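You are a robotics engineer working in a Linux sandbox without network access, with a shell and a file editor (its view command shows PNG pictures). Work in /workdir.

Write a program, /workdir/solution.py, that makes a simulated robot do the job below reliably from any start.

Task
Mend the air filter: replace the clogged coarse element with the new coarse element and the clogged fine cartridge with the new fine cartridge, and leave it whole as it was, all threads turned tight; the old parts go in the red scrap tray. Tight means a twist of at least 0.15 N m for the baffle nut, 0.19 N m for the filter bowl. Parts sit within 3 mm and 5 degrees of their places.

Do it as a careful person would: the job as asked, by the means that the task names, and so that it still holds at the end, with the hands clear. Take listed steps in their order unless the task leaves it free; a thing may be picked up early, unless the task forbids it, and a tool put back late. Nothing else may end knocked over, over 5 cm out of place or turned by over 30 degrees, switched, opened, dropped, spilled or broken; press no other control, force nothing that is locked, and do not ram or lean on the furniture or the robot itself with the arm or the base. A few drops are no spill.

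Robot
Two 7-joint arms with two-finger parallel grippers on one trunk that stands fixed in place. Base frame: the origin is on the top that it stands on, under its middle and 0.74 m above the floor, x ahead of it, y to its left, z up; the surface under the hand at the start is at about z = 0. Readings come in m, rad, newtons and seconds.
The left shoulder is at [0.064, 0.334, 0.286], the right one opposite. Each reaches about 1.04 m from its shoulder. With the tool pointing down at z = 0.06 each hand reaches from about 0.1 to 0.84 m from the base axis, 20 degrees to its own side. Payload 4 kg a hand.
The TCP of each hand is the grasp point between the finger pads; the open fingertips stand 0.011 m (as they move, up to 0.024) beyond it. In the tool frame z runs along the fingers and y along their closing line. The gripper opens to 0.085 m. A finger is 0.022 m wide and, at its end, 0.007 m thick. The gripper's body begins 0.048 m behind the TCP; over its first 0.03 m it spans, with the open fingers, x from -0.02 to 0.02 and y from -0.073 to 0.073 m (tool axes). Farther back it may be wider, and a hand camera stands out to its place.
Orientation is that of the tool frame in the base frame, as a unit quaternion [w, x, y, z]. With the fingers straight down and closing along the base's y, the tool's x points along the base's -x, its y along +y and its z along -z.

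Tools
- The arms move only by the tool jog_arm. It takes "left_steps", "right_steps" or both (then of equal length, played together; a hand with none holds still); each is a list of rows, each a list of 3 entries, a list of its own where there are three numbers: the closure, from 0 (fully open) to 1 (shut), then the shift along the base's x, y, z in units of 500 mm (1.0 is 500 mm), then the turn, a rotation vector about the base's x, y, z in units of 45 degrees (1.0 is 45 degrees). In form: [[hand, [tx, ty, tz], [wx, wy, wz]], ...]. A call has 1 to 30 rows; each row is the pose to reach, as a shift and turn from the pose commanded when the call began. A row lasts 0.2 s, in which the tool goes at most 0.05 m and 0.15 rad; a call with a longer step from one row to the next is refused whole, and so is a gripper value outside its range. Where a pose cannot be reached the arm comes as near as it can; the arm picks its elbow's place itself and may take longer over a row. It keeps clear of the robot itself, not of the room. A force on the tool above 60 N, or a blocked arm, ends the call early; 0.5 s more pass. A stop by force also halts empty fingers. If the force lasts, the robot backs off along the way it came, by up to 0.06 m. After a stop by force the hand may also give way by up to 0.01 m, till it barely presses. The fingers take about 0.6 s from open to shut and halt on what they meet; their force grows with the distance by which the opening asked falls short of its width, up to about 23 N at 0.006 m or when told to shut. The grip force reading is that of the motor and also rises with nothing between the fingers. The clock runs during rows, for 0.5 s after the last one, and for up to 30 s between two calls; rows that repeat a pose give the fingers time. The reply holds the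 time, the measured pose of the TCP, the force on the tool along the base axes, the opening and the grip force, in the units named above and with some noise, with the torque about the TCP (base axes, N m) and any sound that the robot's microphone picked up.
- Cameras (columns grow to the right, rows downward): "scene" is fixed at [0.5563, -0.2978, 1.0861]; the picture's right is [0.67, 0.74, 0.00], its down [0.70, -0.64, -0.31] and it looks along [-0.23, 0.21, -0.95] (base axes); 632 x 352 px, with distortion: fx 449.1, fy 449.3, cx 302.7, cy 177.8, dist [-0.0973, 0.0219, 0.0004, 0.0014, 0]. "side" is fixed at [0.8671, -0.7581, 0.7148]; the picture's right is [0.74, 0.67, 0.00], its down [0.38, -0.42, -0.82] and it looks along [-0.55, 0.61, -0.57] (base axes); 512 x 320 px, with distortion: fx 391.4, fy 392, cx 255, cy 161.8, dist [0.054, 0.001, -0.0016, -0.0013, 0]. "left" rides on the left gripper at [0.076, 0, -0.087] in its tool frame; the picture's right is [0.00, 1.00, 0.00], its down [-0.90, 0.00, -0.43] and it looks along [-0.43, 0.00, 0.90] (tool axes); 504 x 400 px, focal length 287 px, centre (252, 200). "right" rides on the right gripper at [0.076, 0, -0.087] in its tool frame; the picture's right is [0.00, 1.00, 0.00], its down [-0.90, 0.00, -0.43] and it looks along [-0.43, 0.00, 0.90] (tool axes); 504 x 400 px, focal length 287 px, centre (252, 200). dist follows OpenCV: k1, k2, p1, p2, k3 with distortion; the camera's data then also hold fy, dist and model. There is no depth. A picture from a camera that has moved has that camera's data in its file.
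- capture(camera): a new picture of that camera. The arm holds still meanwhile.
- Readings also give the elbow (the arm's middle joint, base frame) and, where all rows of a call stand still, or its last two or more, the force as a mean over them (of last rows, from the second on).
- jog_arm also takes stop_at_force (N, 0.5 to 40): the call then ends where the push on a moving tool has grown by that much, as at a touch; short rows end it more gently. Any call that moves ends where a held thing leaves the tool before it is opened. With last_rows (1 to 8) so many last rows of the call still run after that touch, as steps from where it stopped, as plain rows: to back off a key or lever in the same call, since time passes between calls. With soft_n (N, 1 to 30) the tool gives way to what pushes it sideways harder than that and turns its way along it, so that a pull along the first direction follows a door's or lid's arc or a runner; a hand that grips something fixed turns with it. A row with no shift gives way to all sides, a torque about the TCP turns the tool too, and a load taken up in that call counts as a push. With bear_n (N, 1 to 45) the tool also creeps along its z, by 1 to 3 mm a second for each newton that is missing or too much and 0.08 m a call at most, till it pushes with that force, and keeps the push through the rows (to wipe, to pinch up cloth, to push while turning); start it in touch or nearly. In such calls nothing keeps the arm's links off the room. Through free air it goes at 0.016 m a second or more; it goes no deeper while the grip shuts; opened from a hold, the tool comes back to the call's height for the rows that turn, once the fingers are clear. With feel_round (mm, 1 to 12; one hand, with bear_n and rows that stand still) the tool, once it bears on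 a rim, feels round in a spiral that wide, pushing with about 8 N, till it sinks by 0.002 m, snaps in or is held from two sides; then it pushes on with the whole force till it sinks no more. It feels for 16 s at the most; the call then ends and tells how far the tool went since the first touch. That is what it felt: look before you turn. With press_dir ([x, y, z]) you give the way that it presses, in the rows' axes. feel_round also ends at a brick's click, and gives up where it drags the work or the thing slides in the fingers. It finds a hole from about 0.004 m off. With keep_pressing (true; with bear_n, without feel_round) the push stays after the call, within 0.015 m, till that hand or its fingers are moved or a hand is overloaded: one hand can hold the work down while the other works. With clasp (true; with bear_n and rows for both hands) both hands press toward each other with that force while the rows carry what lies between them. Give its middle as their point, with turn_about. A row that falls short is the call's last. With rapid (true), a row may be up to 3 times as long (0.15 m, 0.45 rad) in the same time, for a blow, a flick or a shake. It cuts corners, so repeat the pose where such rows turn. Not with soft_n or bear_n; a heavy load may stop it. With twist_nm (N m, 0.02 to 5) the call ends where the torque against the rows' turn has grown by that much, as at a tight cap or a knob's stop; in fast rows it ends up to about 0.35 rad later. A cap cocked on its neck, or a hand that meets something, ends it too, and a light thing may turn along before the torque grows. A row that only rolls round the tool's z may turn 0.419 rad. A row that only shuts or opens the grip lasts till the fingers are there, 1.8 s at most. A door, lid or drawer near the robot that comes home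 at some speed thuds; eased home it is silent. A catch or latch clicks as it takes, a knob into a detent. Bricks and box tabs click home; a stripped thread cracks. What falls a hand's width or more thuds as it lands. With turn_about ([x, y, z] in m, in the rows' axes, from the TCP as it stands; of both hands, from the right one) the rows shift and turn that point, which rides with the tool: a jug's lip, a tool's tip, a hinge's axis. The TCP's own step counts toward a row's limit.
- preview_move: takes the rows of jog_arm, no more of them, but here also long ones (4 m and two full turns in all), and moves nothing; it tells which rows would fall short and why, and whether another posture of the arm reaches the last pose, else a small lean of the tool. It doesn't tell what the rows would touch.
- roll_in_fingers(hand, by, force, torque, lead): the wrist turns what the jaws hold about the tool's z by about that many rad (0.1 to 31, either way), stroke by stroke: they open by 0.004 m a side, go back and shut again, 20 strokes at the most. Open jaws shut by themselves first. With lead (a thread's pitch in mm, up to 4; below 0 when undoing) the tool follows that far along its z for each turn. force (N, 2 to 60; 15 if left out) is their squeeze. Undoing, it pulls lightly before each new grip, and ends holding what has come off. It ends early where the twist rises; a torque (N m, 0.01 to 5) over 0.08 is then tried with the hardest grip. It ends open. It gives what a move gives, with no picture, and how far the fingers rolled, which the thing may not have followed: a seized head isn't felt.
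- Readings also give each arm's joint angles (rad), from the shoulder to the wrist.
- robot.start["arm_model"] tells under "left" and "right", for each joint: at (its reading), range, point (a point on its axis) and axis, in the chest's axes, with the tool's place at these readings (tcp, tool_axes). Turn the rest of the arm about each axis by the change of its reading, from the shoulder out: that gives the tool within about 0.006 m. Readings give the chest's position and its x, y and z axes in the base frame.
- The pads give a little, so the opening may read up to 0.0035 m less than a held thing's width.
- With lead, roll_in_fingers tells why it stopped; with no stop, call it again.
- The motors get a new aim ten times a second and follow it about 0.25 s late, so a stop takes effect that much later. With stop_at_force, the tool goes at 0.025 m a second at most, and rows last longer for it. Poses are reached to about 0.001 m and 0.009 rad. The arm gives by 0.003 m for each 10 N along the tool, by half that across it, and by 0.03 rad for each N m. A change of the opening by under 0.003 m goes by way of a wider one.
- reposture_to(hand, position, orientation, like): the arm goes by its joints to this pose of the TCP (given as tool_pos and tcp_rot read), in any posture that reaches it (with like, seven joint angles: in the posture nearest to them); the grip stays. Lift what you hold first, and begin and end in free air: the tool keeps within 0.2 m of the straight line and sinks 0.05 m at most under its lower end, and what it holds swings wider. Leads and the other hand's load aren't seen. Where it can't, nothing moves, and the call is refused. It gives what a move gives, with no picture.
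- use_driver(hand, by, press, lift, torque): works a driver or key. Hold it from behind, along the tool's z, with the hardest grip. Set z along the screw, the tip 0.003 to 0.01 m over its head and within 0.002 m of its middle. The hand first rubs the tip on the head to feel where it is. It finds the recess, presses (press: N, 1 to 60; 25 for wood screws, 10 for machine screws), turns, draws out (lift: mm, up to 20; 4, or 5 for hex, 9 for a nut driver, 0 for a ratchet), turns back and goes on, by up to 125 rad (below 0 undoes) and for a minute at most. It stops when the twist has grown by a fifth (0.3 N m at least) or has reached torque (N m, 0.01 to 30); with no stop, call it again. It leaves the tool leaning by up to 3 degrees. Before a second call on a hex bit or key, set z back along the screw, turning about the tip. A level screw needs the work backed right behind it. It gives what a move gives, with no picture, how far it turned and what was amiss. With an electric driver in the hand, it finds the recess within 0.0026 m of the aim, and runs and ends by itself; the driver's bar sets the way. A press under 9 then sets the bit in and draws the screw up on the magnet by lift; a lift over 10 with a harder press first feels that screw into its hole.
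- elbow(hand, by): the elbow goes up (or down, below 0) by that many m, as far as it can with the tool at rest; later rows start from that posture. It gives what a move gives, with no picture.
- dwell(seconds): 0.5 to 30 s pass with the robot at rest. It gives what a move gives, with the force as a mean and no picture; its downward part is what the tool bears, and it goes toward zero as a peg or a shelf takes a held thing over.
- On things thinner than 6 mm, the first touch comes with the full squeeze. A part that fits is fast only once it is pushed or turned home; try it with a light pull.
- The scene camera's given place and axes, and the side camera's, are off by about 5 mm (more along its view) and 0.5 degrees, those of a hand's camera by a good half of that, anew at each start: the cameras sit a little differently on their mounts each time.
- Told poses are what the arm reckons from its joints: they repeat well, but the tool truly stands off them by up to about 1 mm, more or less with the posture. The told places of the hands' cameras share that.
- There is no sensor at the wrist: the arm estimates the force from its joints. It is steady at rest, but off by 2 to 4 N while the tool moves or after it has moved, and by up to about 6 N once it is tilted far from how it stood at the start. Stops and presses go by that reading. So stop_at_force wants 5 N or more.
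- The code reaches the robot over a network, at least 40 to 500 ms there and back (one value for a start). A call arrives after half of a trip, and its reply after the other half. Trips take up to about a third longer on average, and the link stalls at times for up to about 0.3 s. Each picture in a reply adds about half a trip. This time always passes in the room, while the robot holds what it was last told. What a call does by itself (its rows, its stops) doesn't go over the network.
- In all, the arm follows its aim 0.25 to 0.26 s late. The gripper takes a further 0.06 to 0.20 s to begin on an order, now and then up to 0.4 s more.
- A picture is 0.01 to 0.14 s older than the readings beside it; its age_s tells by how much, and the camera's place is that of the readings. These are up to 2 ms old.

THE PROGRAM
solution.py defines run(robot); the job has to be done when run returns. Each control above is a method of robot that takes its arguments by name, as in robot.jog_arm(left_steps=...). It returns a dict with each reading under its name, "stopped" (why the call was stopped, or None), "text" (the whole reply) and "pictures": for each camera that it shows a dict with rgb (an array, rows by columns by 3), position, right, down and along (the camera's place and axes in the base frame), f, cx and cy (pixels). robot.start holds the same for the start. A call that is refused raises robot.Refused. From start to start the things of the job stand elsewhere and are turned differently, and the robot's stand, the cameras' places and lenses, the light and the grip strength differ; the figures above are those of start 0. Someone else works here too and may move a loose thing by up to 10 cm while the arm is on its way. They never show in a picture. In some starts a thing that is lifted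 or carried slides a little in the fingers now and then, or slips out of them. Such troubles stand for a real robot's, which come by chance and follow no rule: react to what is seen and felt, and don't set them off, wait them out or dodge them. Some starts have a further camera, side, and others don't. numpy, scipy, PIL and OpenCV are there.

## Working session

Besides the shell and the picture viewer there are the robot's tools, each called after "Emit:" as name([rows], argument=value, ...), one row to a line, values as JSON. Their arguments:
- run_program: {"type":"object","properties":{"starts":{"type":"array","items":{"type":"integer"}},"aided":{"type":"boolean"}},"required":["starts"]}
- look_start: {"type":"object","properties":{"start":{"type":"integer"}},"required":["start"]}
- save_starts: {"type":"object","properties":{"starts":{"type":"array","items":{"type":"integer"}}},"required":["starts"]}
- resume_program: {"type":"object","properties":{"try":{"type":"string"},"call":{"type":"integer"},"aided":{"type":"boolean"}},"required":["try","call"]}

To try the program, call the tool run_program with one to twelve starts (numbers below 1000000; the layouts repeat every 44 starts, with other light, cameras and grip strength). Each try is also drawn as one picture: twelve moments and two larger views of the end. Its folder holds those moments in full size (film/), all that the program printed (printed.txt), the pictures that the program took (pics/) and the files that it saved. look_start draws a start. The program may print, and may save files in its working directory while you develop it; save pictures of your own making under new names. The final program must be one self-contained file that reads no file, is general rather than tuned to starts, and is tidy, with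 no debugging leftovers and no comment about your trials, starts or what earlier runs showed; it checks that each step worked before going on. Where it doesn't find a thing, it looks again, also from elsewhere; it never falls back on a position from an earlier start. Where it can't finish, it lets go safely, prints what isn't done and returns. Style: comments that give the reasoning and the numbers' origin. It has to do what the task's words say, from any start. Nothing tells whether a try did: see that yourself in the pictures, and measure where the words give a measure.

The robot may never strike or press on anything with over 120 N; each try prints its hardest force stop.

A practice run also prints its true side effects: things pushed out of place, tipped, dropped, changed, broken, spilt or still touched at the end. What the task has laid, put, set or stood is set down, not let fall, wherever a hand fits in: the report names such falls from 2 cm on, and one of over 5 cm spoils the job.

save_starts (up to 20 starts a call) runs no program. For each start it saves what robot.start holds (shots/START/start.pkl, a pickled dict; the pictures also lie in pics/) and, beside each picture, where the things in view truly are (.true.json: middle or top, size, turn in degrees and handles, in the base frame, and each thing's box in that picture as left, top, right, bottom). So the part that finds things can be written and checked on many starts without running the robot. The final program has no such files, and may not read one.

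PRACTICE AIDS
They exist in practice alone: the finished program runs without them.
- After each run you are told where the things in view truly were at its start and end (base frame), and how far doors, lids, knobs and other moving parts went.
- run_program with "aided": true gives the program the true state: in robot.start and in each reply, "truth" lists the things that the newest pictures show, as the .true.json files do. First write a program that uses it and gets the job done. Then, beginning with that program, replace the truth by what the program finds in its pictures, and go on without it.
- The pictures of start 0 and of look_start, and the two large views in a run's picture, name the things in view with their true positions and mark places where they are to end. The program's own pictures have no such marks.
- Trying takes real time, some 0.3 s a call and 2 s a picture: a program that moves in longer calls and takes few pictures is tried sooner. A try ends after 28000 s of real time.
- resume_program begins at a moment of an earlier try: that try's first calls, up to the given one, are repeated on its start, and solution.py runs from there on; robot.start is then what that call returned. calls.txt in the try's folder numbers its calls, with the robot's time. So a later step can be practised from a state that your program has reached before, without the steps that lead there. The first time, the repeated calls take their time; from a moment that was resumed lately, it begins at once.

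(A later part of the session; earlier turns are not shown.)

```bash
cd /workdir && cat src/d_room.py
```

```text
# ---------------------------------------------------------------------------------------- room

class Room:
    """What is known of the workplace."""

    def __init__(self):
        self.plate = self.tray = self.leaflet = self.bin = None     # poses (x, y, yaw)
        self.bin_score = 0.2                # how well the bin has been seen
        self.extent = np.zeros((2, 2))      # the bench's corners in the plate's frame
        self.cells = grid(np.arange(-0.7, 1.1, 0.02), np.arange(-1.0, 1.0, 0.02), [0])
        self.bare = np.zeros(len(self.cells), bool)     # cells that were seen to be plain bench
        self.taken = []         # places where a load has met something that was not seen
        self.coarse, self.fine = Station(-1, (0.003, 0.106)), Station(1, (0.006, 0.083))
        self.coarse_bowl = Part("coarse filter's bowl", BOWL, ("dark",), self.coarse, "filter")
        self.fine_bowl = Part("fine filter's bowl", BOWL, ("dark",), self.fine, "filter")
        self.nut = Part("baffle nut", NUT, ("blue",), self.coarse, "filter")
        self.old_element = Part("clogged element", ELEMENT, ("brown",), self.coarse, "filter")
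        self.new_element = Part("new element", ELEMENT, ("white",), self.coarse, "lost")
        self.old_cartridge = Part("clogged cartridge", CARTRIDGE, ("brown", "dark"), self.fine,
                                  "filter")
        self.new_cartridge = Part("new cartridge", CARTRIDGE, ("green", "dark"), self.fine, "lost")
        self.parts = [self.coarse_bowl, self.fine_bowl, self.nut, self.old_element,
                      self.new_element, self.old_cartridge, self.new_cartridge]

    def set_plate(self, pose):
        self.plate = pose
        for station in (self.coarse, self.fine):
            self.set_station(station, placed(pose, [station.side * STATION_OFFSET, 0, 0])[0, 0])

    def set_station(self, station, centre):
        station.centre = at_height(centre, 0)
        for part in self.parts:
            if part.station is station and part.place == "filter":
                self.seat(part)

    def seat(self, part):
        part.place, part.axis = "filter", UP
        part.foot = at_height(part.station.centre, part.kind.seat)

    def local(self, pose, points):
        return (points - at_height(pose, 0)) @ spin(pose[2])

    def within(self, pose, half, points):
        return (np.abs(self.local(pose, points)[..., :2]) < half[:2]).all(axis=-1)

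    def on_bench(self, points):
        flat = self.local(self.plate, points)[..., :2]
        return ((flat > self.extent[0] - 0.02) & (flat < self.extent[1] + 0.02)).all(axis=-1)

    def raster(self, height):
        """Points 4 mm apart all over the bench, in rows and columns."""
        x, y = np.meshgrid(*(np.arange(low - 0.02, high + 0.02, 0.004) for low, high in self.extent.T))
        return np.dstack([x, y, np.full_like(x, height)]) @ spin(self.plate[2]).T + at_height(self.plate, 0)

    def in_tray(self, point):
        return self.tray is not None and self.within(self.tray, TRAY, point)

    def allowed(self, points):
        """Those of the points at which a part may be set down."""
        circles = [(point, 0.04) for point in self.taken]
        circles += [(part.middle, 0.14) for part in self.parts if part.crowded]
        for middle, radius in circles:
            points = points[np.linalg.norm((points - middle)[:, :2], axis=1) > radius]
        return points

    def floor(self, point):
        """The height of what would carry a part that had come to rest at this point."""
        if self.within(self.plate, (0.088, 0.034), point):
            return HOUSING_TOP
        return PLATE[2] * self.within(self.plate, PLATE, point) + TRAY_FLOOR * self.in_tray(point)

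    def landing(self, kind, foot, axis):
        """The foot and axis with which a part comes to rest, if it is let go at this pose."""
        middle, stands = foot + axis * kind.height / 2, abs(axis[2]) > 0.5
        sense = 1 if kind.reversible else np.sign(axis[2])
        axis = sense * UP if stands else unit(at_height(axis, 0))
        height = self.floor(middle) + (kind.height / 2 if stands else kind.radius)
        return at_height(middle, height) - axis * kind.height / 2, axis

    def hide_decoys(self, view):
        """The brass ports and the leaflet's drawings look like parts; a part may show against them."""
        for side in (-1, 1):
            port = grid((side * 0.088, side * 0.11), (-0.009, 0.009), (0.026, 0.044))
            view.hide_hull(placed(self.plate, port)[0], 7)
        if self.leaflet is not None:
            corners = [leaflet_face((-1.04, 1.04), (-0.02, 1.03)),
                       grid((-LEAFLET[0], LEAFLET[0]), [0.193], [0])]
            view.hide_hull(placed(self.leaflet, np.vstack(corners))[0], 7)

    def note_bin(self, view):
        """Keeps the best sight of the parts bin. One from afar is never the best there can be."""
        limit = 0.62 if view.position[2] > 0.55 else 1.0
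        seeds = view.blobs("orange", 0.06, 0.002, 0.1, 3)
        seeds = seeds[self.on_bench(seeds) & ~self.within(self.plate, PLATE + 0.08, seeds)]
        if self.bin_score < limit:
            score, pose = find_box(view, "orange", BIN, seeds)
            if score > self.bin_score:
                self.bin, self.bin_score = pose, min(score, limit)

    def note_bench(self, view):
        """Widens the known extent of the bench, and notes where it is bare."""
        points = self.local(self.plate, bench_points(view))[:, :2]
        if len(points) > 200:
            low, high = np.percentile(points, (0.1, 99.9), axis=0)
            self.extent = np.array([np.minimum(self.extent[0], low), np.maximum(self.extent[1], high)])
        self.bare |= view.read(view.colours["bench"] * view.open, self.cells) > 0.8

    def note_clutter(self, view, point):
        """Notes what a close view shows to be other than bench, within a hand's width of a point."""
        near = np.linalg.norm((self.cells - point)[:, :2], axis=1) < 0.05
        self.bare &= ~(near & (view.read((1 - view.colours["bench"]) * view.open, self.cells) > 0.8))

    def filter_body(self):
        return [block(self.plate, (0, 0, 0), PLATE, 0.002),
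                block(self.plate, (0, 0, 0), (0.088, 0.035, HOUSING_TOP), 0.003),   # housings
                block(self.plate, (0, 0, 0), (0.085, 0.05, 0.03), 0.002),           # their clamps
                block(self.plate, (0, 0, 0.035), (0.11, 0.009, 0.009), 0.003)]      # their ports

    def solids(self, skip=()):
        """All that the arms must keep clear of, but for the parts and stations in skip."""
        solids = [rod(*item) for item in MAST]
        if self.plate is None:      # nothing is known yet, so all that is low counts as taken
            return solids + [box(np.zeros(3), (2, 2, 0.28), np.eye(3), 0)]
        # The bench stands in a corner: walls run behind the leaflet and beyond the fine filter's end.
        solids += [block(self.plate, (self.extent[1, 0] + 0.5, 0, 0), (0.5, 3, 3), 0),
                   block(self.plate, (0, self.extent[1, 1] + 0.51, 0), (3, 0.5, 3), 0)]
        solids += self.filter_body()
        if self.leaflet is not None:    # its face, its back and the hollow between them
            solids += [block(self.leaflet, LEAFLET * (0, 0.5, 0.5), (LEAFLET[0], 0.002, 0.153), 0.012,
                             -np.pi / 6),
                       block(self.leaflet, (0, 0.172, 0.13), (LEAFLET[0], 0.02, 0.133), 0.012),
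                       block(self.leaflet, (0, 0.12, 0), (LEAFLET[0], 0.06, 0.09), 0.012)]
        for x, y in ((-1, 0), (1, 0), (0, -1), (0, 1)) if self.tray is not None else ():
            solids.append(block(self.tray, (TRAY - 0.003) * (x, y, 0),
                                np.where((x, y, 0), 0.003, TRAY), 0.004))
        if self.bin is not None:        # a poor fit may be off by 0.07 m, a good one by 0.015 m
            solids.append(block(self.bin, (0, 0, 0), BIN,
                                np.interp(self.bin_score, (0.45, 0.65), (0.07, 0.015))))
        for station in (self.coarse, self.fine):
            if station not in skip:
                solids.append(drum(station.centre, UP, 0.022, 0.071, 0.002))        # the neck
                solids.append(drum(station.centre, UP, *station.pin, 0.002))
        solids += [drum(part.foot, part.axis, part.kind.radius, part.kind.height, 0.003)
                   for part in self.parts
                   if part.place in ("filter", "bench", "tray") and part not in skip
                   and not (part.place == "filter" and part.station in skip)]
        return solids


# ------------------------------------------------------------------------------------ planning

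LYING = (np.pi / 2, -np.pi / 2)     # how far a part is tipped when it lies


@dataclass
class Reach:
    """A pose to work at, which the hand enters and leaves along a straight line."""
    arm: Arm
    pos: np.ndarray
    rot: np.ndarray
    lift: np.ndarray        # from it to where the hand arrives
    opening: float          # of the fingers, when they are not holding
    postures: np.ndarray    # above it, and at it
    cost: float
    turn: float = 0.0       # how far the hand may roll there

    @property
    def above(self):
        return self.pos + self.lift


def in_field(pos, rot, points):
    """For each pose of a hand, which points are in its camera's picture, clear of the fingers."""
    local = (points - pos[:, None]) @ rot - CAMERA
    along, down = local @ (-0.43, 0, 0.9), local @ (-0.9, 0, -0.43)
    return (np.abs(local[..., 1]) < 0.7 * along) & (np.abs(down + 0.25 * along) < 0.3 * along)


class Planner:
    """Chooses poses that an arm can reach with room to spare."""

    def __init__(self, room, arms):
        self.room, self.arms = room, arms
        self.failed = []        # reaches that the hand did not get to, so others are better

    def other(self, arm):
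        return self.arms[arm is self.arms[0]]

    def solids(self, arm, skip=()):
        """Of the other arm only the column counts here; the rest of it can make way."""
        return self.room.solids(skip) + [rod(*item) for item in column(self.other(arm).chain)]

    def furniture(self, skip=()):
        return self.room.solids(skip) + [rod(*item) for arm in self.arms for item in column(arm.chain)]

    def rate(self, arm, pos, rot, lift, on_hand, skip, slack=0.0):
        """Postures above and at each pose, and a cost that grows as room gets short."""
        pos, chain, solids = np.broadcast_to(pos, (len(rot), 3)), arm.chain, self.solids(arm, skip)
        (high, low), cost = np.full((2, len(rot), 7), np.nan), np.full(len(rot), np.inf)
        hand = on_hand[:, :3] @ rot.transpose(0, 2, 1) + pos[:, None]
        good = gaps(solids, hand, on_hand[:, 3]).min(axis=1) + slack > 0
        if good.any():
            low[good] = chain.inverse(pos[good], rot[good])
            good &= chain.usable(low)
        if good.any():
            high[good] = chain.inverse((pos + lift)[good], rot[good], low[good])
            good &= chain.usable(high)
        if good.any():
            way = np.linspace(low[good], high[good], 4).reshape(-1, 7)
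            room, height = (value.reshape(4, -1) for value in arm.clearance(way, on_hand, solids))
            clear = (room + slack * np.array([[1], [1], [0.5], [0]]) > 0) & (height > -0.001)
            cost[good] = np.where(clear.all(axis=0),
                                  3 * np.maximum(1 - room.min(axis=0) / 0.025, 0) ** 2
                                  + 0.05 * high[good, 6] ** 2
                                  + 0.1 * np.abs(high[good, 6] - arm.joints[6]), np.inf)
        for reach in self.failed:
            near = (np.linalg.norm(pos - reach.pos, axis=1) < 0.06) & (reach.arm is arm)
            cost += near * (1 + 2 * ((rot * reach.rot).sum(axis=(1, 2)) > 1 + 2 * np.cos(0.45)))
        return np.stack([high, low], axis=1), cost

    def sweep(self, arm, pos, height, opening, skip, turns):
        """An upright reach at which the hand can roll by one of the turns, the larger the better."""
        count, lift = 32, height * UP
        rot = hand_rotation(np.arange(count) * TURN / count)
        postures, cost = self.rate(arm, pos, rot, lift, hand_balls(opening), skip)
        options = []
        for turn in turns:
            steps = round(turn / TURN * count)
            worst = np.max([np.roll(cost, -step) for step in range(min(steps, 0), max(steps, 0) + 1)],
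                           axis=0) + 0.3 * cost + abs(turns[0]) - abs(turn)
            k = np.argmin(worst)
            options.append(Reach(arm, pos, rot[k], lift, opening, postures[k], worst[k],
                                 steps * TURN / count))
        best = min(options, key=lambda reach: reach.cost)
        return best if np.isfinite(best.cost) else None

    def at_filter(self, part, arm, sense):
        """The reach for taking a part off the filter (sense 1) or putting it on (sense -1)."""
        kind, station = part.kind, part.station
        # Up there a load clears the pin and the parts beneath it, and empty fingers clear the part.
        lift = max(station.pin[1] - kind.seat, kind.height - kind.grip + 0.021) + 0.02
        turns = sense * np.array([2.75, 2.35, 1.95, 1.55, 1.0] if kind.pitch else [0.0])
        return self.sweep(arm, at_height(station.centre, kind.seat + kind.grip), lift,
                          kind.width + 0.018, (station,), turns)

    def from_above(self, part, arm, foot):
        """The reach for taking a standing part with two grips that cross."""
        kind = part.kind
        options = [self.sweep(arm, foot + kind.grip * UP, HOVER - kind.grip, kind.width + spare,
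                              (part,), (1.57, -1.57, 1.0, -1.0)) for spare in (0.024, 0.014)]
        options = [reach for reach in options if reach]
        return min(options, key=lambda reach: reach.cost - 80 * reach.opening, default=None)

    def grasps(self, part, arm, cramped=False):
        """The best reach for each way of holding a part as it stands or lies, at each lean.

        In a cramped place the hand comes in along its fingers, and may be rolled round a lying part.
        """
        kind, level = part.kind, self.room.floor(part.middle)
        leans = (0, 0.3, -0.3, 0.6, -0.6, 0.8, -0.8, 1.0) + cramped * (-1.0,)
        heading = np.arctan2(part.axis[1], part.axis[0])
        # A way is the yaws and rolls that will do, and the points on the part, the best first.
        if part.lying:
            shares, rolls = (1, 0.7, 1.3) + cramped * (0.4, 1.6), (0,) + cramped * (-0.45, -0.25, 0.25, 0.45)
            points = part.foot + np.outer(shares, part.axis * min(kind.height / 2, 0.04))
            ways = [([heading], rolls, points), ([heading + np.pi], rolls, points)]
            if kind.height < FULL_OPENING - 0.02:   # end to end, if it has rolled against something
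                ways.append(([heading - np.pi / 2, heading + np.pi / 2], [0],
                             part.middle + np.outer((0, 0.005, -0.005), np.cross(UP, part.axis))))
< truncated lines 271-272 >
...ge(24) * TURN / 24, [0], [at_height(part.foot, level + kind.grip - 0.017)])]
        body = [drum(part.foot, part.axis, kind.radius, kind.height, 0)]
        # The solids are padded. Where the part itself is, there must be room for a finger as well.
        balls = part_balls(kind, part.foot, part.axis)
        slack = np.clip(0.006 - gaps(self.furniture((part,)), balls[:, :3], balls[:, 3]).min(), 0, 0.016)
        reaches = []
        for yaws, rolls, points in ways:
            lean, yaw, roll, which = grid(leans, yaws, rolls, range(len(points))).T
            rot = rotation(np.outer(roll, part.axis)) @ hand_rotation(yaw, lean)
            pos = np.array(points)[which.astype(int)]
            # The point goes 6 mm inside of the pads' ends, whose corners stay 3 mm above the floor.
            pos[:, 2] = np.maximum(pos[:, 2], level + 0.003 + 0.006 * np.cos(lean)
                                   + 0.012 * np.abs(np.sin(lean)))
            pos -= 0.017 * rot[:, :, 2]
            way_out = -rot[:, :, 2] if cramped else UP[None]
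            lift = way_out * np.clip((HOVER - pos[:, 2:]) / way_out[:, 2:], 0.07, 0.13)
            best, span = {}, part.span(rot[0])
            for spare in (0.022, 0.012):
                balls = hand_balls(span + spare)
                postures, cost = self.rate(arm, pos, rot, lift, balls, (part,), slack)
                palm = balls[12:, :3] @ rot.transpose(0, 2, 1) + pos[:, None]
                cost[gaps(body, palm, balls[12:, 3]).min(axis=1) < 0.002] = np.inf
                cost += (2 * np.abs(lean) + 3 * np.abs(roll) + 80 * (0.022 - spare)
                         + (span != kind.width) + (which > 0) + (which > 2))
                for k in np.flatnonzero(np.isfinite(cost)):
                    if lean[k] not in best or cost[k] < best[lean[k]].cost:
                        best[lean[k]] = Reach(arm, pos[k], rot[k], lift[k], span + spare,
                                              postures[k], cost[k])
            reaches += best.values()
        return reaches

    def placings(self, arm, part, hold, spots, tips, lift=0.065 * UP):
        """Reaches that set a held part down on spots (point, cost), tipped so far; best first."""
        points, costs = (np.array([spot[k] for spot in spots]) for k in (0, 1))
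        kind, (foot, axis), reaches = part.kind, hold, []
        end_on = abs(axis[1]) > 0.7
        opening = (kind.height if end_on else kind.width) + 0.016
        balls = np.vstack([hand_balls(opening), part_balls(kind, foot, axis)])
        # The fingertips may touch down first, if the part is then only a few mm above the bench.
        # A grasp is planned with a smaller gap, since the hold will not be just as foreseen.
        gap = 0.012 if part.place == "hand" else 0.009
        for tipped in tips if len(points) else ():
            lean = (np.arctan2(axis[0], -axis[2]) + tipped + np.pi) % TURN - np.pi
            if end_on:      # it stays level however the hand leans
                lean = 0.0 if tipped == LYING[0] else np.inf
            if abs(lean) > 1.3:
                continue
            which, yaws = grid(range(len(points)), np.arange(16) * TURN / 16).T
            which, rot = which.astype(int), hand_rotation(yaws, lean)
            middle = foot + axis * kind.height / 2
            height = kind.height / 2 * abs(np.cos(tipped)) + kind.radius * abs(np.sin(tipped))
            below = (balls[:, 3] - (balls[:, :3] - middle) @ rot[0, 2]).max()
            pos = points[which] + np.clip(below, height, height + gap) * UP - rot @ middle
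            postures, cost = self.rate(arm, pos, rot, lift, balls, (part,))
            reaches += [Reach(arm, pos[k], rot[k], lift, opening, postures[k], cost[k] + costs[which[k]])
                        for k in np.flatnonzero(np.isfinite(cost))]
        return sorted(reaches, key=lambda reach: reach.cost)

    def in_tray(self, arm, part, hold):
        """The reach that puts a held part in the tray: standing, else a little aslant, else lying."""
        if sum(reach.arm is arm and self.room.in_tray(reach.pos) for reach in self.failed) == 3:
            return None     # the other arm may have a better way there
        offsets = grid(np.linspace(-0.057, 0.057, 7), np.linspace(-0.036, 0.036, 5), [TRAY_FLOOR])
        spots = [(point, 3 * np.linalg.norm(point - part.station.centre))
                 for point in self.room.allowed(placed(self.room.tray, offsets)[0])]
        for tips in ((0, np.pi), (0.16, -0.16), LYING):
            for reach in self.placings(arm, part, hold, spots, tips, 0.055 * UP):
                return reach
        return None

    def spots(self, part, arms):
        """Free places on the bench that these arms reach, the roomiest near its filter first."""
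        room = self.room
        shape = len(np.unique(room.cells[:, 0])), -1
        # Gaps left by small things close up; a hand's width is kept from the bench's edge.
        bare = cv2.morphologyEx(room.bare.reshape(shape).astype(np.uint8), cv2.MORPH_CLOSE,
                                np.ones((3, 3), np.uint8))
        cells = room.allowed(room.cells[cv2.erode(bare, np.ones((5, 5), np.uint8)).ravel() > 0])
        edge = room.local(room.plate, cells)[:, :2]
        edge = np.minimum(edge - room.extent[0], room.extent[1] - edge).min(axis=1)
        solids = self.furniture((part,))
        space = np.min([gaps(solids, cells + height * UP, 0) for height in (0.01, 0.06, 0.13)], axis=0)
        cost = (3 * np.linalg.norm(cells - part.station.centre, axis=1)
                + 3 * ramp(space, 0.11, 0.04) ** 2 + ramp(edge, 0.13, 0.05))
        cost[(space < 0.045) | (edge < 0.05)] = np.inf
        for arm in arms:
            out = np.linalg.norm((cells - arm.chain.points[0])[:, :2], axis=1)
            cost += ramp(out, 0.3, 0.24) + ramp(out, 0.6, 0.7) + np.where(
                (out < 0.245) | (out > 0.7), np.inf, 0)
        chosen = []
        for k in np.argsort(cost)[:np.isfinite(cost).sum()]:
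            if all(np.linalg.norm(cells[k] - cells[j]) > 0.035 for j in chosen):
                chosen.append(k)
            if len(chosen) == 12:
                break
        return list(zip(cells[chosen], cost[chosen]))

    def handy_spots(self, part, giver, taker):
        """Free places from which the taker can pick the part up from above; and dearer, others."""
        handy = []
        for point, cost in self.spots(part, [giver, taker]):
            reach = self.from_above(part, taker, point)
            handy += [(point, cost + reach.cost)] if reach else []
            if len(handy) == 4:
                break
        return handy + [(point, cost + 8) for point, cost in self.spots(part, [giver])[::2]]

    def standing(self, arm, part, hold, spots):
        return self.placings(arm, part, hold, spots, (0, np.pi) if part.kind.reversible else (0,))

    def any_grasps(self, part, taker):
        """Either arm's grasps, the best first, each with the hold that it gives."""
        grasps = []
        for cramped in (False, True):
            if all(reach.cost > 4 for reach in grasps):
                grasps += [reach for arm in self.arms for reach in self.grasps(part, arm, cramped)]
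        grasps.sort(key=lambda reach: reach.cost + 1.5 * (reach.arm is not taker))
        return [(reach, part.hold(reach.pos, reach.rot)) for reach in grasps]

    def erecting(self, part, grasps, spots):
        """The one of the grasps after which a part is best stood on one of that arm's spots."""
        best, least = None, np.inf
        for reach, hold in grasps:
            # A part that is hemmed in is better moved first than grasped aslant with no room to spare.
            if reach.cost < min(least, grasps[0][0].cost + 4):
                for place in self.standing(reach.arm, part, hold, spots[reach.arm])[:1]:
                    if reach.cost + place.cost < least:
                        best, least = reach, reach.cost + place.cost
        return best

    def aside(self, arm, part, hold, taker):
        """The reach that leaves a held part handy for the taker.

        It is stood up if the hold allows that, or else laid so that the next grasp will.
        """
        spots = {arm: self.handy_spots(part, arm, taker)}
        for reach in self.standing(arm, part, hold, spots[arm]):
            return reach
        spots[self.other(arm)] = self.handy_spots(part, self.other(arm), taker)
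        options = self.placings(arm, part, hold, spots[arm], LYING)
        fresh, tried = [], [part]       # laying it down as it was would gain nothing
        for reach in options:
            foot, axis = self.room.landing(part.kind, reach.pos + reach.rot @ hold[0], reach.rot @ hold[1])
            if len(fresh) < 24 and not any(np.linalg.norm(foot - laid.foot) < 0.1 and axis @ laid.axis > 0.8
                                           for laid in tried):
                fresh.append(reach)
                tried.append(replace(part, place="bench", foot=foot, axis=axis))
                grasps = [grasp for grasp in self.any_grasps(tried[-1], taker) if grasp[0].cost < 3.5]
                if self.erecting(tried[-1], grasps, spots):
                    return reach
        return next(iter(fresh or options or self.placings(arm, part, hold, spots[arm], [np.pi])), None)

    def shifting(self, part, taker):
        """A grasp after which a part can be left handier for the taker; standing, if possible."""
        grasps = self.any_grasps(part, taker)
        spots = {arm: self.handy_spots(part, arm, taker) for arm in {reach.arm for reach, _ in grasps}}
        return self.erecting(part, grasps, spots) or next(
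            (reach for reach, hold in grasps
             if self.placings(reach.arm, part, hold, spots[reach.arm], LYING + (0,))), None)

    def for_fitting(self, part, taker):
        """A grasp, and whether it is the last: one that holds the part upright and centred."""
        reach = part.upright and self.from_above(part, taker, part.foot)
        return (reach, True) if reach and reach.cost < 4 else (self.shifting(part, taker), False)

    def for_scrapping(self, part, taker):
        """A grasp, and whether it is the last: one with which the part can go in the tray."""
        for reach, hold in self.any_grasps(part, taker)[:8]:
            if self.in_tray(reach.arm, part, hold):
                return reach, True
        return self.shifting(part, taker), False

    def work_zone(self, arm):
        """The space that an arm is likely to need, as solids."""
        room = self.room
        points = [room.coarse.centre, room.fine.centre]
        points += [part.foot for part in room.parts if part.place == "bench"]
        points += [] if room.tray is None else [room.tray]
        shoulder = arm.chain.points[1]
        return [solid for point in points for solid in (
            rod(at_height(point, 0), at_height(point, 0.45), 0.09),
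            rod(at_height(point, 0.45), at_height((shoulder + at_height(point, 0)) / 2, 0.65), 0.06))]

    def rests(self, arm, needed):
        """Postures in which an idle arm is less in the other's way than now, the best first."""
        chain, now = arm.chain, arm.joints
        bearing, out, height = grid(np.arange(24) * TURN / 24, (0.2, 0.3, 0.42), (0.34, 0.44)).T
        pos = at_height(chain.points[0], 0) + out[:, None] * spin(bearing)[:, :, 0] + np.outer(height, UP)
        joints = chain.inverse(pos, hand_rotation(bearing))
        joints = np.vstack([joints * [1, 1, 1, 1, 1, 1, 0] + [0, 0, 0, 0, 0, 0, roll]
                            for roll in (-1.6, 0, 1.6)])
        joints = np.vstack([now, joints[chain.usable(joints)]])
        centres, radii = arm_balls(chain, joints, arm.on_hand())
        solids = self.solids(arm) + self.other(arm).solids()
        room = arm.clearance(joints, arm.on_hand(), solids)[0]
        cost = (30 * ramp(gaps(needed, centres, radii).min(axis=1), 0.06, -0.06)
                + (ramp(gaps(self.work_zone(self.other(arm)), centres, radii), 0.1, -0.1) ** 2).sum(axis=1)
                + 2 * ramp(room, 0.06, 0.02) + 0.15 * np.linalg.norm(joints - now, axis=1))
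        cost[1:] += np.where(room[1:] > 0.02, 1.0, np.inf)
        joints, cost, staying = joints[cost < cost[0]], cost[cost < cost[0]], cost[0]
        if len(joints):     # one that lies beyond the mast or the other arm is hard to get to
            way = np.linspace(now, joints, 10)[2:].reshape(-1, 7)
            cost += 6 * (arm.clearance(way, arm.on_hand(), solids)[0].reshape(8, -1).min(axis=0) < 0)
        return [joints[k] for k in np.argsort(cost) if cost[k] < staying]

    def viewpoints(self, interest):
        """Reaches from which a hand camera sees most of the cells of interest, the best first."""
        cells, reaches = self.room.cells[interest > 0], []
        bearing, out, yaw = grid(np.arange(16) * TURN / 16, (0.27, 0.4, 0.55), np.arange(6) * TURN / 6).T
        rot = hand_rotation(bearing + yaw)
        for arm in self.arms:
            pos = at_height(arm.chain.points[0], 0.3) + out[:, None] * spin(bearing)[:, :, 0]
            postures, cost = self.rate(arm, pos, rot, 0.0, arm.on_hand(), ())
            effort = 1 + 0.1 * np.linalg.norm(postures[:, 0] - arm.joints, axis=1)
            gain = in_field(pos, rot, cells) @ interest[interest > 0] / effort
            reaches += [Reach(arm, pos[k], rot[k], 0.0, arm.opening, postures[k], -gain[k])
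                        for k in np.flatnonzero(cost < 1)]
        return sorted(reaches, key=lambda reach: reach.cost)

    def close_views(self, part):
        """Reaches from which a hand camera has a clear view of a part, the best first."""
        bearing, out, yaw, height, lean = grid(np.arange(8) * TURN / 8, (0.04, 0.12, 0.2),
                                               np.arange(8) * TURN / 8, (0.16, 0.25), (0, 0.5, -0.5)).T
        rot = hand_rotation(yaw, lean)
        pos = at_height(part.middle, 0) + out[:, None] * spin(bearing)[:, :, 0] + np.outer(height, UP)
        sight = pos + rot @ CAMERA - part.middle
        effort = 10 * np.linalg.norm(sight, axis=1) + np.abs(lean)
        if not part.sure:
            effort += 4 * ramp(np.abs(unit(sight) @ part.axis), 0.6, 0.4)
        useful = np.flatnonzero(in_field(pos, rot, part.middle[None])[:, 0])
        rays = part.middle + np.linspace(0.15, 1, 18)[:, None, None] * sight[useful]
        effort[useful] += 4 * ramp(gaps(self.furniture((part,)), rays, 0).min(axis=0), 0.015, -0.005)
        reaches = []
        for arm in self.arms:
            postures, cost = self.rate(arm, pos[useful], rot[useful], 0.0, arm.on_hand(), ())
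            cost += effort[useful] + 2 * np.linalg.norm(pos[useful] - arm.pos, axis=1)
            reaches += [Reach(arm, pos[useful[k]], rot[useful[k]], 0.0, arm.opening, postures[k], cost[k])
                        for k in np.flatnonzero(np.isfinite(cost))]
        return sorted(reaches, key=lambda reach: reach.cost)
```

```bash
cd /workdir && sed -n 1,340p src/e_job.py
```

```text
# ----------------------------------------------------------------------------------------- job

class Job:
    def __init__(self, robot):
        self.robot = robot
        readings = dict(robot.start)
        self.arms = [Arm(robot, side, readings) for side in ("left", "right")]
        self.trunk = MAST + [item for arm in self.arms for item in column(arm.chain)]
        self.room = Room()
        self.planner = Planner(self.room, self.arms)
        self.fixed = [name for name in ("scene", "side") if name in robot.start["pictures"]]
        self.offsets = {}       # corrections to the told places of the fixed cameras

    # ---- seeing

    def view(self, camera, picture):
        view = View(picture)
        view.position += self.offsets.get(camera, 0)
        balls = [np.column_stack([np.linspace(one, other, 30), np.full(30, radius)])
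                 for one, other, radius in self.trunk]
        for arm in self.arms:
            on_hand = arm.on_hand()
            centres, radii = arm_balls(arm.chain, arm.joints, on_hand)
            centres[0, :len(on_hand)] = on_hand[:, :3] @ arm.rot.T + arm.pos
            own = np.column_stack([centres[0], radii])
            # A hand's camera sees its own fingers and load, but not what it is mounted on.
            balls.append(own[:len(on_hand)][on_hand[:, 2] > -0.08] if camera == arm.side else own)
        balls = np.vstack(balls)
        view.hide_robot(balls[:, :3], balls[:, 3])
        return view

    def capture(self, camera):
        return self.view(camera, self.robot.capture(camera=camera)["pictures"][camera])

    def look(self, camera):
        view = self.capture(camera)
        self.room.hide_decoys(view)
        self.room.note_bin(view)
        return view

    def survey(self):
        """Finds the filter, and then the room around it."""
        room = self.room
        views = {name: self.view(name, picture)
                 for name, picture in self.robot.start["pictures"].items()}
        for count in range(5):
            plate = find_plate(views.values())
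            if plate is not None:
                room.set_plate(plate)
                return self.map_room(views)
            # The arms hide it. Drawn in high up they show more, and turned they look another way.
            for arm in self.arms:
                shoulder = at_height(arm.chain.points[1], 0.42)
                self.move_high(arm, shoulder + (0.2 + 0.05 * count, 0, 0), count * TURN / 5)
            views = {name: self.capture(name) for name in views}
        raise Setback("the filter is nowhere to be seen")

    def map_room(self, views):
        """Lines the fixed cameras up with the plate, and finds all else that these views show."""
        room = self.room
        for name in self.fixed:
            fit = fit_plate(views[name], room.plate)
            if fit is not None:
                shift = at_height(room.plate - fit, 0)
                views[name].position += shift
                self.offsets[name] = self.offsets.get(name, 0) + shift
        leaflet = find_leaflet(views.values(), room.plate)
        room.leaflet = room.leaflet if leaflet is None else leaflet
        for view in views.values():
            room.hide_decoys(view)
            room.note_bench(view)
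        for view in views.values():
            room.note_bin(view)
        self.spot_tray(views.values())
        for part in (room.new_element, room.new_cartridge):
            self.spot_part(part, views.values())

    def spot_tray(self, views):
        score, tray = max((find_box(view, "red", TRAY, view.blobs("red", TRAY[2], 0.002, 0.05, 3))
                           for view in views), key=lambda result: result[0])
        if score > 0.45:
            room = self.room
            for part in room.parts:
                if part.place == "tray":        # what is in it goes along with it
                    part.foot = part.foot + at_height(tray - room.tray, 0)
            room.tray = tray
        return score > 0.45

    def fits(self, part, view, near):
        """Yields scored poses (score, foot, axis) that a loose part may have in this view."""
        room, kind, shown = self.room, part.kind, view.sight
        for other in room.parts:
            if (other is not part and other.place in ("filter", "bench", "tray")
                    and set(other.colours) & set(part.colours)):
                balls = part_balls(other.kind, other.foot, other.axis)[:, :3]
                view.hide_hull(balls + 0.4 * (balls - other.middle))
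        seeds = [seed for level in (HOUSING_TOP, 0.0) for seed in part_seeds(view, part, room.raster(level))
                 if abs(room.floor(seed) - level) < 0.01
                 and (part.fallen or not room.within(room.plate, PLATE, seed))]
        if near:
            seeds = [part.anchor] + [seed for seed in seeds
                                     if 0.012 < np.linalg.norm((seed - part.anchor)[:2]) < 0.14]
        fits = list(find_part(view, part, [at_height(seed, room.floor(seed)) for seed in seeds[:16]]))
        view.sight = shown
        fixtures = room.filter_body() + [rod(*item) for item in self.trunk]
        for score, foot, axis in fits:
            fit = replace(part, foot=foot, axis=axis)
            if gaps(fixtures, fit.middle, 0) < min(kind.radius, kind.height / 2) - 0.008:
                continue
            # From some sides a standing and a lying part look alike; then it stays as it was.
            score -= (0.03 if part.fallen or part.misses else 0.15) * (fit.lying != part.lying)
            score -= 0.2 * sum(np.linalg.norm(fit.middle - miss) < 0.03 for miss in part.misses)
            if part.foot is not None:   # less evidence will do where it is expected
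                moved = np.linalg.norm((fit.anchor - part.anchor)[:2])
                score += near * ramp(moved, 0.045, 0.025) - 0.08 * moved
            yield score, foot, axis

    def spot_part(self, part, views, near=0.0):
        """Looks for a loose part all over the bench, or with that much trust near its last place."""
        fits = [(*fit, view) for view in views for fit in self.fits(part, view, near)]
        score, foot, axis, view = max(fits, key=lambda fit: fit[0], default=(0, None, None, None))
        if score < 0.6:
            return False
        same = axis @ part.axis
        part.foot, part.axis = foot, axis
        if part is self.room.new_cartridge:
            sense = find_foot(view, part)
            part.sure = bool(sense or (part.sure and abs(same) > 0.8 and part.place != "lost"))
            if (sense or same) < 0:
                part.turn_over()
        part.place = "tray" if self.room.in_tray(part.middle) else "bench"
        return True

    def confirm(self, part, view):
        """Whether a close view shows the part about where it should be. If not, it is lost."""
        if not self.spot_part(part, [view], near=0.18):
            part.misses.append(part.middle)
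            part.place = "lost"
        return part.place != "lost"

    def inspect(self, part):
        """Goes for a close look at a part, and for another if its ends could not be told apart."""
        for _ in range(3):
            arm = self.visit(self.planner.close_views(part))
            if arm and not self.confirm(part, self.look(arm.side)):
                return False
            if part.sure or not arm:
                break
        part.sure = True        # a wrong guess will show once it stands
        return True

    def tour(self, around):
        """Yields ever new views: first from where the cameras are, then of what is still unseen."""
        room, cells = self.room, self.room.cells
        interest = room.on_bench(cells) / (1 + (np.linalg.norm((cells - around)[:, :2], axis=1) / 0.2) ** 2)
        interest[gaps(self.planner.solids(self.arms[0]), cells + 0.075 * UP, 0) < 0] *= 0.1
        arm, from_afar = min(self.arms, key=lambda arm: np.linalg.norm(arm.pos - around)), 0.0
        for count in range(12):
            for camera in ([arm.side] if arm else []) + (self.fixed if count % 2 == 0 else []):
                view = self.look(camera)
                yield view
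                seen = view.read(view.colours["bench"] * view.open, cells)
                if camera in self.fixed:
                    from_afar = np.maximum(from_afar, seen)
                else:
                    interest *= 1 - 0.7 * seen
            arm = self.visit(self.planner.viewpoints(interest * (1 - 0.7 * from_afar)))
            if arm:
                interest[in_field(arm.pos[None], arm.rot[None], cells)[0]] *= 0.4

    def seek(self, part):
        """Searches the bench for a part. What seems to be it from afar is checked from close by."""
        last = replace(part)
        for view in self.tour(self.room.coarse.centre if part.foot is None else part.foot):
            while self.spot_part(part, [view]):
                if self.inspect(part):
                    return
                part.foot, part.axis = last.foot, last.axis
        part.misses.clear()
        raise Setback(f"the {part.name} is nowhere to be seen")

    def seek_tray(self):
        room = self.room
        if not any(self.spot_tray([view]) for view in self.tour(room.fine.centre)):
            raise Setback("the scrap tray is nowhere to be seen")

    # ---- moving

    def go(self, arm, goal, pos, rot):
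        """Takes an arm to a posture by a free way. Tells whether there was one."""
        solids = self.planner.solids(arm) + self.planner.other(arm).solids()
        on_hand = arm.on_hand()
        path = route(arm.chain, arm.joints, goal, on_hand,
                     lambda joints: np.minimum(*arm.clearance(joints, on_hand, solids)),
                     arm.part is not None)
        if path:
            arm.drive(path, pos, rot, solids)
        return bool(path)

    def move_high(self, arm, pos, yaw):
        rot = hand_rotation(yaw + np.array([0, np.pi]))
        postures, cost = self.planner.rate(arm, pos, rot, 0.0, arm.on_hand(), ())
        k = np.argmin(cost)
        if np.isfinite(cost[k]):
            self.go(arm, postures[k, 0], pos, rot[k])

    def raise_hand(self, arm):
        if arm.pos[2] < 0.29:
            self.move_high(arm, at_height(arm.pos, 0.3), np.arctan2(-arm.rot[0, 1], arm.rot[1, 1]))

    def make_way(self, arm, postures):
        """Has the other arm stand clear of this one's way through the postures."""
        other = self.planner.other(arm)
        way = np.vstack([np.linspace(one, two, 4) for one, two in zip(postures, postures[1:])])
        tcp, _, points, _ = arm.chain.forward(way)
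        needed = [solid for k in range(len(way)) for solid in (
            rod(points[k, 1], points[k, 3], 0.06), rod(points[k, 3], points[k, 5], 0.055),
            rod(points[k, 5], tcp[k], 0.1))]
        barred = []     # rests at about the same bearing are barred by the same things
        for goal in self.planner.rests(other, needed):
            if all(abs(goal[0] - bearing) > 0.5 for bearing in barred):
                if self.go(other, goal, *(item[0] for item in other.chain.forward(goal)[:2])):
                    return
                barred.append(goal[0])
        if barred:
            self.raise_hand(other)

    def travel(self, reach):
        """Brings the hand to above a reach."""
        arm = reach.arm
        near = np.linalg.norm(arm.pos - reach.above) + 0.1 * np.linalg.norm(arm.rot - reach.rot) < 0.03
        if not near:
            self.make_way(arm, [arm.joints, *reach.postures])
        self.planner.failed.append(reach)       # till it is proved otherwise
        if not self.go(arm, reach.postures[0], reach.above, reach.rot):
            if not near:
                raise Setback(f"the {arm.side} arm has no free way to {reach.above.round(2)}")
            arm.glide(reach.above, reach.rot)
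        self.planner.failed.pop()

    def visit(self, reaches):
        """Goes to one of the first of these reaches, and tells with which arm."""
        for reach in reaches[:20:4]:
            with suppress(Setback):
                self.travel(reach)
                return reach.arm
        return None

    def approach(self, reach):
        """Brings the empty hand to above a reach, with the fingers set for it."""
        if abs(reach.arm.opening - reach.opening) > 0.003:
            reach.arm.open(reach.opening)
        self.travel(reach)

    def descend(self, reach):
        arm = reach.arm
        arm.way_out = unit(reach.lift)
        if arm.feel_to(reach.pos, 10) and arm.feel_to(reach.pos, 10):
            self.planner.failed.append(reach)
            raise Setback(f"something is under the {arm.side} hand at {arm.pos.round(3)}")
        if not arm.arrive():
            arm.glide(reach.pos, reach.rot)

    def lower(self, arm, height):
        """Lowers the load till it touches, and tells how far above the expected height that is.

        An early stop may be the force reading's own error, so it is tried once more, harder.
        """
        for force in (6, 9):
            if not arm.probe(height - 0.012, force):
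                raise Setback(f"nothing bears the {arm.part.name} where it should")
            if arm.pos[2] < height + 0.002:
                break
        return arm.pos[2] - height

    def let_go(self, reach):
        reach.arm.open(reach.opening)
        reach.arm.glide(at_height(reach.arm.pos, reach.above[2]))

    # ---- loose parts

    def look_around(self, reach, skip=None):
        """Looks down from above a reach, since what is near it may have been moved meanwhile."""
        view = self.look(reach.arm.side)
        for part in self.room.parts:
            if (part is not skip and part.place in ("bench", "tray") and view.misses(part)
                    and np.linalg.norm((part.foot - reach.pos)[:2]) < 0.2):
                self.spot_part(part, [view])
        return view

    def set_down(self, arm, plan):
        """Sets the load down where the plan has it after a look from above."""
        room, part, looked_from = self.room, arm.part, None
        for _ in range(6):
            reach = plan()
            if not reach:
                break
            self.travel(reach)
            if looked_from is not None and np.linalg.norm(reach.pos - looked_from) < 0.05:
                return self.touch_down(reach)
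            looked_from, view = reach.pos, self.look_around(reach)
            if room.in_tray(reach.pos):
                self.check_tray(view)
            else:
                room.note_clutter(view, arm.foot)
        raise Setback(f"there is no place for the {part.name}")

    def check_tray(self, view):
        if not (self.spot_tray([view]) or self.spot_tray([self.look(name) for name in self.fixed])):
            self.room.tray = None
            raise Setback("the scrap tray has gone")

    def touch_down(self, reach):
        room, arm, part = self.room, reach.arm, reach.arm.part
        if self.lower(arm, reach.pos[2]) > MOST_SLIDE:
            room.taken.append(arm.foot)
            raise Setback(f"something is under the {part.name}")
        part.foot, part.axis = room.landing(part.kind, arm.foot, arm.rot @ arm.hold[1])
        part.place = "tray" if room.in_tray(part.middle) else "bench"
        self.let_go(reach)

    def put_aside(self, arm, taker=None):
        part = arm.part
        self.set_down(arm, lambda: self.planner.aside(arm, part, arm.hold, taker or part.station.arm))

    def grasp(self, part, reach):
        """Takes a part and lifts it.

        A grip centres a standing part only along the closing line, so if the hand can roll there, a
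        second grip follows across the first; after it the part's axis is the tool's.
        """
        arm = reach.arm
        self.descend(reach)
        try:
            arm.shut(part)
        except Setback:
            part.misses.append(part.middle)
            raise
        if reach.turn:
```

```bash
cd /workdir && sed -n 341,700p src/e_job.py
```

```text
            for sense in (1,) if abs(reach.turn) > 1.4 else (1, -1, 1):
                arm.regrip(part, reach.pos, sense * reach.turn)
            part.foot = at_height(arm.pos, part.foot[2])
        arm.carry(part)
        arm.glide(reach.pos + 0.06 * arm.way_out)

    def make_room(self, part):
        """Moves the nearest loose neighbour away from a part. Tells whether there was one."""
        room, shifting = self.room, self.planner.shifting
        away = {other: np.linalg.norm((other.middle - part.middle)[:2])
                for other in room.parts if other is not part and other.place == "bench"}
        for other in sorted(away, key=away.get):
            if away[other] < 0.14 and shifting(other, other.station.arm):
                part.crowded = True
                self.put_aside(self.fetch(other, lambda *job: (shifting(*job), True), other.station.arm))
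                return True
        return False

    def fetch(self, part, plan, taker):
        """Gets a loose part into a hand as the plan wants it, if need be after moving it first."""
        looks = []      # the reaches that were planned when it was seen from close by
        for _ in range(24):
            if part.lying and not part.sure:
                self.inspect(part)
            if part.place == "lost":
                self.seek(part)
            reach, last = plan(part, taker)
            if not reach and self.make_room(part):
                continue
            if not reach:
                part.place = "lost"     # it may not be just where it is thought to be
                raise Setback(f"no hand can get at the {part.name}")
            self.approach(reach)
            # It may have been moved at any time, so the hand looks once more when it has got there.
            if len(looks) > 2 or (looks and looks[-1].arm is reach.arm
                                  and np.linalg.norm(looks[-1].pos - reach.pos) < 0.03):
                self.grasp(part, reach)
                if last:
                    return reach.arm
                self.put_aside(reach.arm, taker)
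                looks = []
            else:
                view = self.look_around(reach, part)
                there = self.confirm(part, view) if view.shows(part) else self.inspect(part)
                looks = looks + [reach] if there else []
        raise Setback(f"the {part.name} could not be picked up")

    # ---- the filter

    def at_filter(self, part, sense):
        reach = self.planner.at_filter(part, part.station.arm, sense)
        if not reach:
            raise Setback(f"there is no room to work at the {part.name}")
        return reach

    def choose_arms(self):
        """Each filter gets the arm that has most room at it; one arm for both saves making way."""
        room, costs = self.room, {}
        for arm, bowl in itertools.product(self.arms, (room.coarse_bowl, room.fine_bowl)):
            reach = self.planner.at_filter(bowl, arm, 1)
            out = np.linalg.norm((bowl.foot - arm.chain.points[0])[:2])
            costs[arm, bowl.station] = (reach.cost if reach else 99) + 2 * ramp(out, 0.3, 0.22) + out
        room.coarse.arm, room.fine.arm = min(
            itertools.product(self.arms, repeat=2),
            key=lambda pair: (costs[pair[0], room.coarse] + costs[pair[1], room.fine]
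                              + 5 * (pair[0] is not pair[1])))

    def prepare(self):
        """Sees everything that the job needs before the filter is opened."""
        room = self.room
        if room.plate is None:
            self.survey()
        for _ in range(3):
            self.choose_arms()
            reach = self.at_filter(room.coarse_bowl, 1)
            self.approach(reach)
            views = {name: self.capture(name) for name in self.fixed + [reach.arm.side]}
            close = views[reach.arm.side]
            plate, axis = fit_plate(close, room.plate), find_plug(close, room.coarse.centre)
            if axis is None:
                room.plate = None
                self.planner.failed.append(reach)
                raise Setback("the filter does not show from close by")
            # From here the plate's ends are hidden, so it gives only the direction.
            yaw = (room.plate if plate is None else plate)[2]
            plate = axis + spin(yaw) @ (STATION_OFFSET, 0, yaw)
            swapped = nut_vote(close, plate) < -0.1
            if swapped:
                room.extent = -room.extent[::-1]
            room.set_plate(plate + [0, 0, np.pi * swapped])
            self.map_room(views)
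            if not swapped:
                break
        if room.tray is None:
            self.seek_tray()
        for part in (room.new_element, room.new_cartridge):
            if part.place == "lost":
                self.seek(part)

    def feel_axis(self, part, reach):
        """Finds a filter's axis by touch: a grip on a fixed part draws the hand onto its middle.

        One grip tells the place along its closing line, so two that cross tell all of it.
        """
        room, arm, station = self.room, reach.arm, part.station
        lines, places = [arm.rot[:2, 1]], [arm.rot[:2, 1] @ arm.pos[:2]]
        for sense in (1, -1) * 3:
            arm.regrip(part, reach.pos, sense * min(reach.turn, np.pi / 2))
            lines, places = [lines[-1], arm.rot[:2, 1]], [places[-1], arm.rot[:2, 1] @ arm.pos[:2]]
            before, reach.pos = reach.pos, at_height(np.linalg.solve(lines, places), reach.pos[2])
            if sense < 0 and np.linalg.norm(reach.pos - before) < 0.001:
                break
        if not room.coarse.felt:    # the whole plate was seen off by as much
            room.set_plate(room.plate + at_height(reach.pos - station.centre, 0))
        room.set_station(station, reach.pos)
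        station.felt = True

    def unscrew(self, part, reach):
        """Turns stroke by stroke till the part follows a light pull."""
        arm, kind = reach.arm, part.kind
        lead = kind.pitch * reach.turn / TURN
        pos, rows = reach.pos + np.clip(part.rise, 0, kind.travel) * UP, []
        for _ in range(int(1.5 * kind.travel / lead) + 2):
            part.rise += lead
            end = reach.pos + np.clip(part.rise, 0, kind.travel) * UP
            rows += arm.rolling(pos, reach.rot, reach.turn, end[2] - pos[2])
            # Pulled 3 mm, the arm gives and the part feels 10 N if the thread still holds.
            arm.send(rows + [(1.0, end + 0.003 * UP, rows[-1][2])] * 2)
            arm.check_grip(part)
            if arm.pos[2] > end[2] + 0.0016:
                return
            pos, rows = end, arm.regripping(kind, end, -reach.turn)
        raise Setback(f"the {part.name} does not come off its thread")

    def take_off(self, part):
        """Takes a part off the filter and lifts it clear."""
        reach, kind, station = self.at_filter(part, 1), part.kind, part.station
        arm = reach.arm
        self.approach(reach)
        try:
            self.descend(replace(reach, pos=reach.pos + np.clip(part.rise, 0, kind.travel) * UP))
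            arm.shut(part)
        except Setback:
            if part.fallen:
                part.place = "lost"
            elif not self.room.coarse.felt:
                self.room.plate = None
            raise
        part.fallen = False
        if not station.felt:
            self.feel_axis(part, reach)
        if kind.pitch:
            self.unscrew(part, reach)
        part.foot = arm.pos - kind.grip * UP
        arm.carry(part)
        if arm.probe(reach.above[2], 20) and arm.probe(reach.above[2], 20):
            arm.part = None
            self.room.seat(part)
            raise Setback(f"the {part.name} is stuck")
        arm.arrive()
        return arm

    def insert(self, part, reach):
        """Lowers a held part onto its stud, spigot or neck, and feels round if it sits on the rim."""
        arm, kind = reach.arm, part.kind
        self.travel(reach)
        home = kind.seat + kind.travel + arm.pos[2] - arm.foot[2]
        self.lower(arm, home)
        for feeling in (False, True):
            if feeling:
                arm.press(10, feel_round=5)
            if arm.pos[2] < home + MOST_SLIDE and (not kind.pitch or self.start_thread(part, reach)):
                return
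        raise Setback(f"the {part.name} does not go onto its place")

    def start_thread(self, part, reach):
        """Makes the first stroke, slowly and with a light push, and tells if the thread has taken."""
        arm, kind = reach.arm, part.kind
        centre, (pos, rot) = part.station.centre, (arm.pos - 0.0015 * UP, arm.aim[1])
        lead = kind.pitch * reach.turn / TURN
        arm.send([(1.0, centre + spin(share * reach.turn) @ (pos - centre) + share * lead * UP,
                   spin(share * reach.turn) @ rot) for share in np.linspace(0, 1, 22)])
        height, (pos, rot) = arm.pos[2], arm.aim
        arm.send([(1.0, at_height(pos, height + 0.003), rot)] * 2)
        if arm.pos[2] > height + 0.0016:
            arm.send(arm.rolling(*arm.aim, -reach.turn))
            return False
        arm.send([(1.0, at_height(pos, height), rot)])
        part.rise = kind.travel + lead
        return True

    def tighten(self, part, reach, twist):
        """Tells whether the part stands this twist. The hand ends open."""
        arm, angle = reach.arm, min(0.7, abs(reach.turn) / 2)
        arm.regrip(part, reach.pos + max(part.rise, 0) * UP, arm.roll_to(spin(reach.turn / 2) @ reach.rot))
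        tight = arm.call("roll_in_fingers", "rose to the torque", hand=arm.side, by=angle, force=60,
                         torque=twist)
        arm.open(part.kind.width + 0.01)
        part.rise -= 0 if tight else part.kind.pitch * angle / TURN
        return tight

    def screw_home(self, part, reach):
        """Turns stroke by stroke till the twist rises, then tightens."""
        arm, kind = reach.arm, part.kind
        lead = kind.pitch * reach.turn / TURN
        # The first grip may be one in which the part has slid, so the fingers open where they are.
        arm.open(kind.width + 0.01)
        while part.rise > -0.25 * kind.travel:
            pos = reach.pos + max(part.rise, 0) * UP
            arm.regrip(part, pos, arm.roll_to(reach.rot))
            stopped = arm.send(arm.rolling(pos, arm.aim[1], reach.turn, max(lead, -max(part.rise, 0))),
                               "torque grew", twist_nm=0.25)
            part.rise -= kind.pitch * arm.roll_to(reach.rot) / TURN
            if (stopped or part.rise < 0) and self.tighten(part, reach, kind.twists[0]):
                break
        else:       # it must be home by now, so the fingers are too weak for the twist aimed at
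            if not any(self.tighten(part, reach, twist) for twist in kind.twists[1:]):
                raise Setback(f"the {part.name} does not get tight")
        if part.rise > 0.35 * kind.travel:
            raise Setback(f"the {part.name} jammed before it was home")

    # ---- the steps

    def remove(self, part):
        """Takes a part off and stands it on the bench."""
        if self.room.plate is None:
            self.prepare()
        if part.place == "filter":
            self.put_aside(self.take_off(part))
        elif part.place == "lost":
            self.seek(part)

    def scrap(self, part):
        """Takes a clogged part off and puts it in the tray, with the other arm if it is too far."""
        planner = self.planner
        taker = min(self.arms, key=lambda arm: abs(
            np.linalg.norm((self.room.tray - arm.chain.points[0])[:2]) - 0.45))
        arm = self.take_off(part) if part.place == "filter" else None
        if arm and not planner.in_tray(arm, part, arm.hold):
            self.put_aside(arm, taker)
        if part.place == "lost":
            self.seek(part)
        if part.place == "tray" and not planner.any_grasps(part, taker):
            return      # it has fallen in, and the fingers do not fit in beside it
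        if part.place != "hand":
            arm = self.fetch(part, planner.for_scrapping, taker)
        self.set_down(arm, lambda: planner.in_tray(arm, part, arm.hold))
        self.spot_part(part, [self.look(arm.side)], near=0.18)
        if part.place != "tray":
            raise Setback(f"the {part.name} is not in the tray")

    def fit(self, part):
        """Puts a part on the filter and turns it tight. What a setback left there comes off first."""
        arm, kind = part.station.arm, part.kind
        if part.place == "filter":
            self.take_off(part)
        else:
            self.fetch(part, self.planner.for_fitting, arm)
        reach = self.at_filter(part, -1)
        self.insert(part, reach)
        if not kind.pitch:
            arm.press(15)
        arm.part = None
        self.room.seat(part)
        if kind.pitch:
            self.screw_home(part, reach)
        self.let_go(reach)

    def recover(self):
        """After a setback: hands up, loads on the bench, and nothing taken for granted."""
        for arm in self.arms:
            part = arm.part
            if arm.lost_load:
                arm.part, part.place, part.foot, part.fallen = None, "lost", arm.foot, True
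                if np.linalg.norm((part.foot - part.station.centre)[:2]) < 0.01:
                    self.room.seat(part)        # it has most likely fallen straight onto its place
                self.robot.dwell(seconds=2)     # it may roll for a while
            if not arm.part and arm.closure == 1:
                arm.open(max(arm.opening + 0.016, 0.05))
            if arm.pos[2] < 0.2:
                arm.back_out(min(0.09, 0.21 - arm.pos[2]))
            if arm.part:
                self.put_aside(arm)
        if self.room.plate is not None and self.room.tray is None:
            self.seek_tray()

    def withdraw(self):
        """Takes the hands well clear of everything."""
        with suppress(Setback):
            self.recover()
        for arm in self.arms:
            if arm.part:    # there is no good place for it, so it goes onto whatever is below
                arm.probe(arm.pos[2] - arm.foot[2], 8)
                arm.open(arm.opening + 0.016)
                arm.back_out(0.09)
            self.raise_hand(arm)

    def attempt(self, step, *arguments):
        """Runs a step till it works, twelve times at the most."""
        self.planner.failed.clear()
        for count in range(12):
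            try:
                if count:
                    self.recover()
                step(*arguments)
                return True
            except Setback as setback:
                print(f"Setback: {setback}")
        return False

    def run(self):
        room = self.room
        # Assembly follows the leaflet: element, nut, cartridge, bowls.
        steps = [("find the filter, the tray and the new parts", self.prepare),
                 ("take off the coarse filter's bowl", self.remove, room.coarse_bowl),
                 ("take off the baffle nut", self.remove, room.nut),
                 ("put the clogged element in the tray", self.scrap, room.old_element),
                 ("fit the new element", self.fit, room.new_element),
                 ("tighten the baffle nut", self.fit, room.nut),
                 ("take off the fine filter's bowl", self.remove, room.fine_bowl),
                 ("put the clogged cartridge in the tray", self.scrap, room.old_cartridge),
                 ("fit the new cartridge", self.fit, room.new_cartridge),
                 ("tighten the fine filter's bowl", self.fit, room.fine_bowl),
                 ("tighten the coarse filter's bowl", self.fit, room.coarse_bowl)]
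        while steps and self.attempt(*steps[0][1:]):
            steps.pop(0)
        self.attempt(self.withdraw)
        if steps:
            print("Not done: " + "; ".join(step[0] for step in steps) + ".")
        else:
            print("Both inserts are replaced, all threads are tight, the old parts are in the tray.")


def run(robot):
    Job(robot).run()
```

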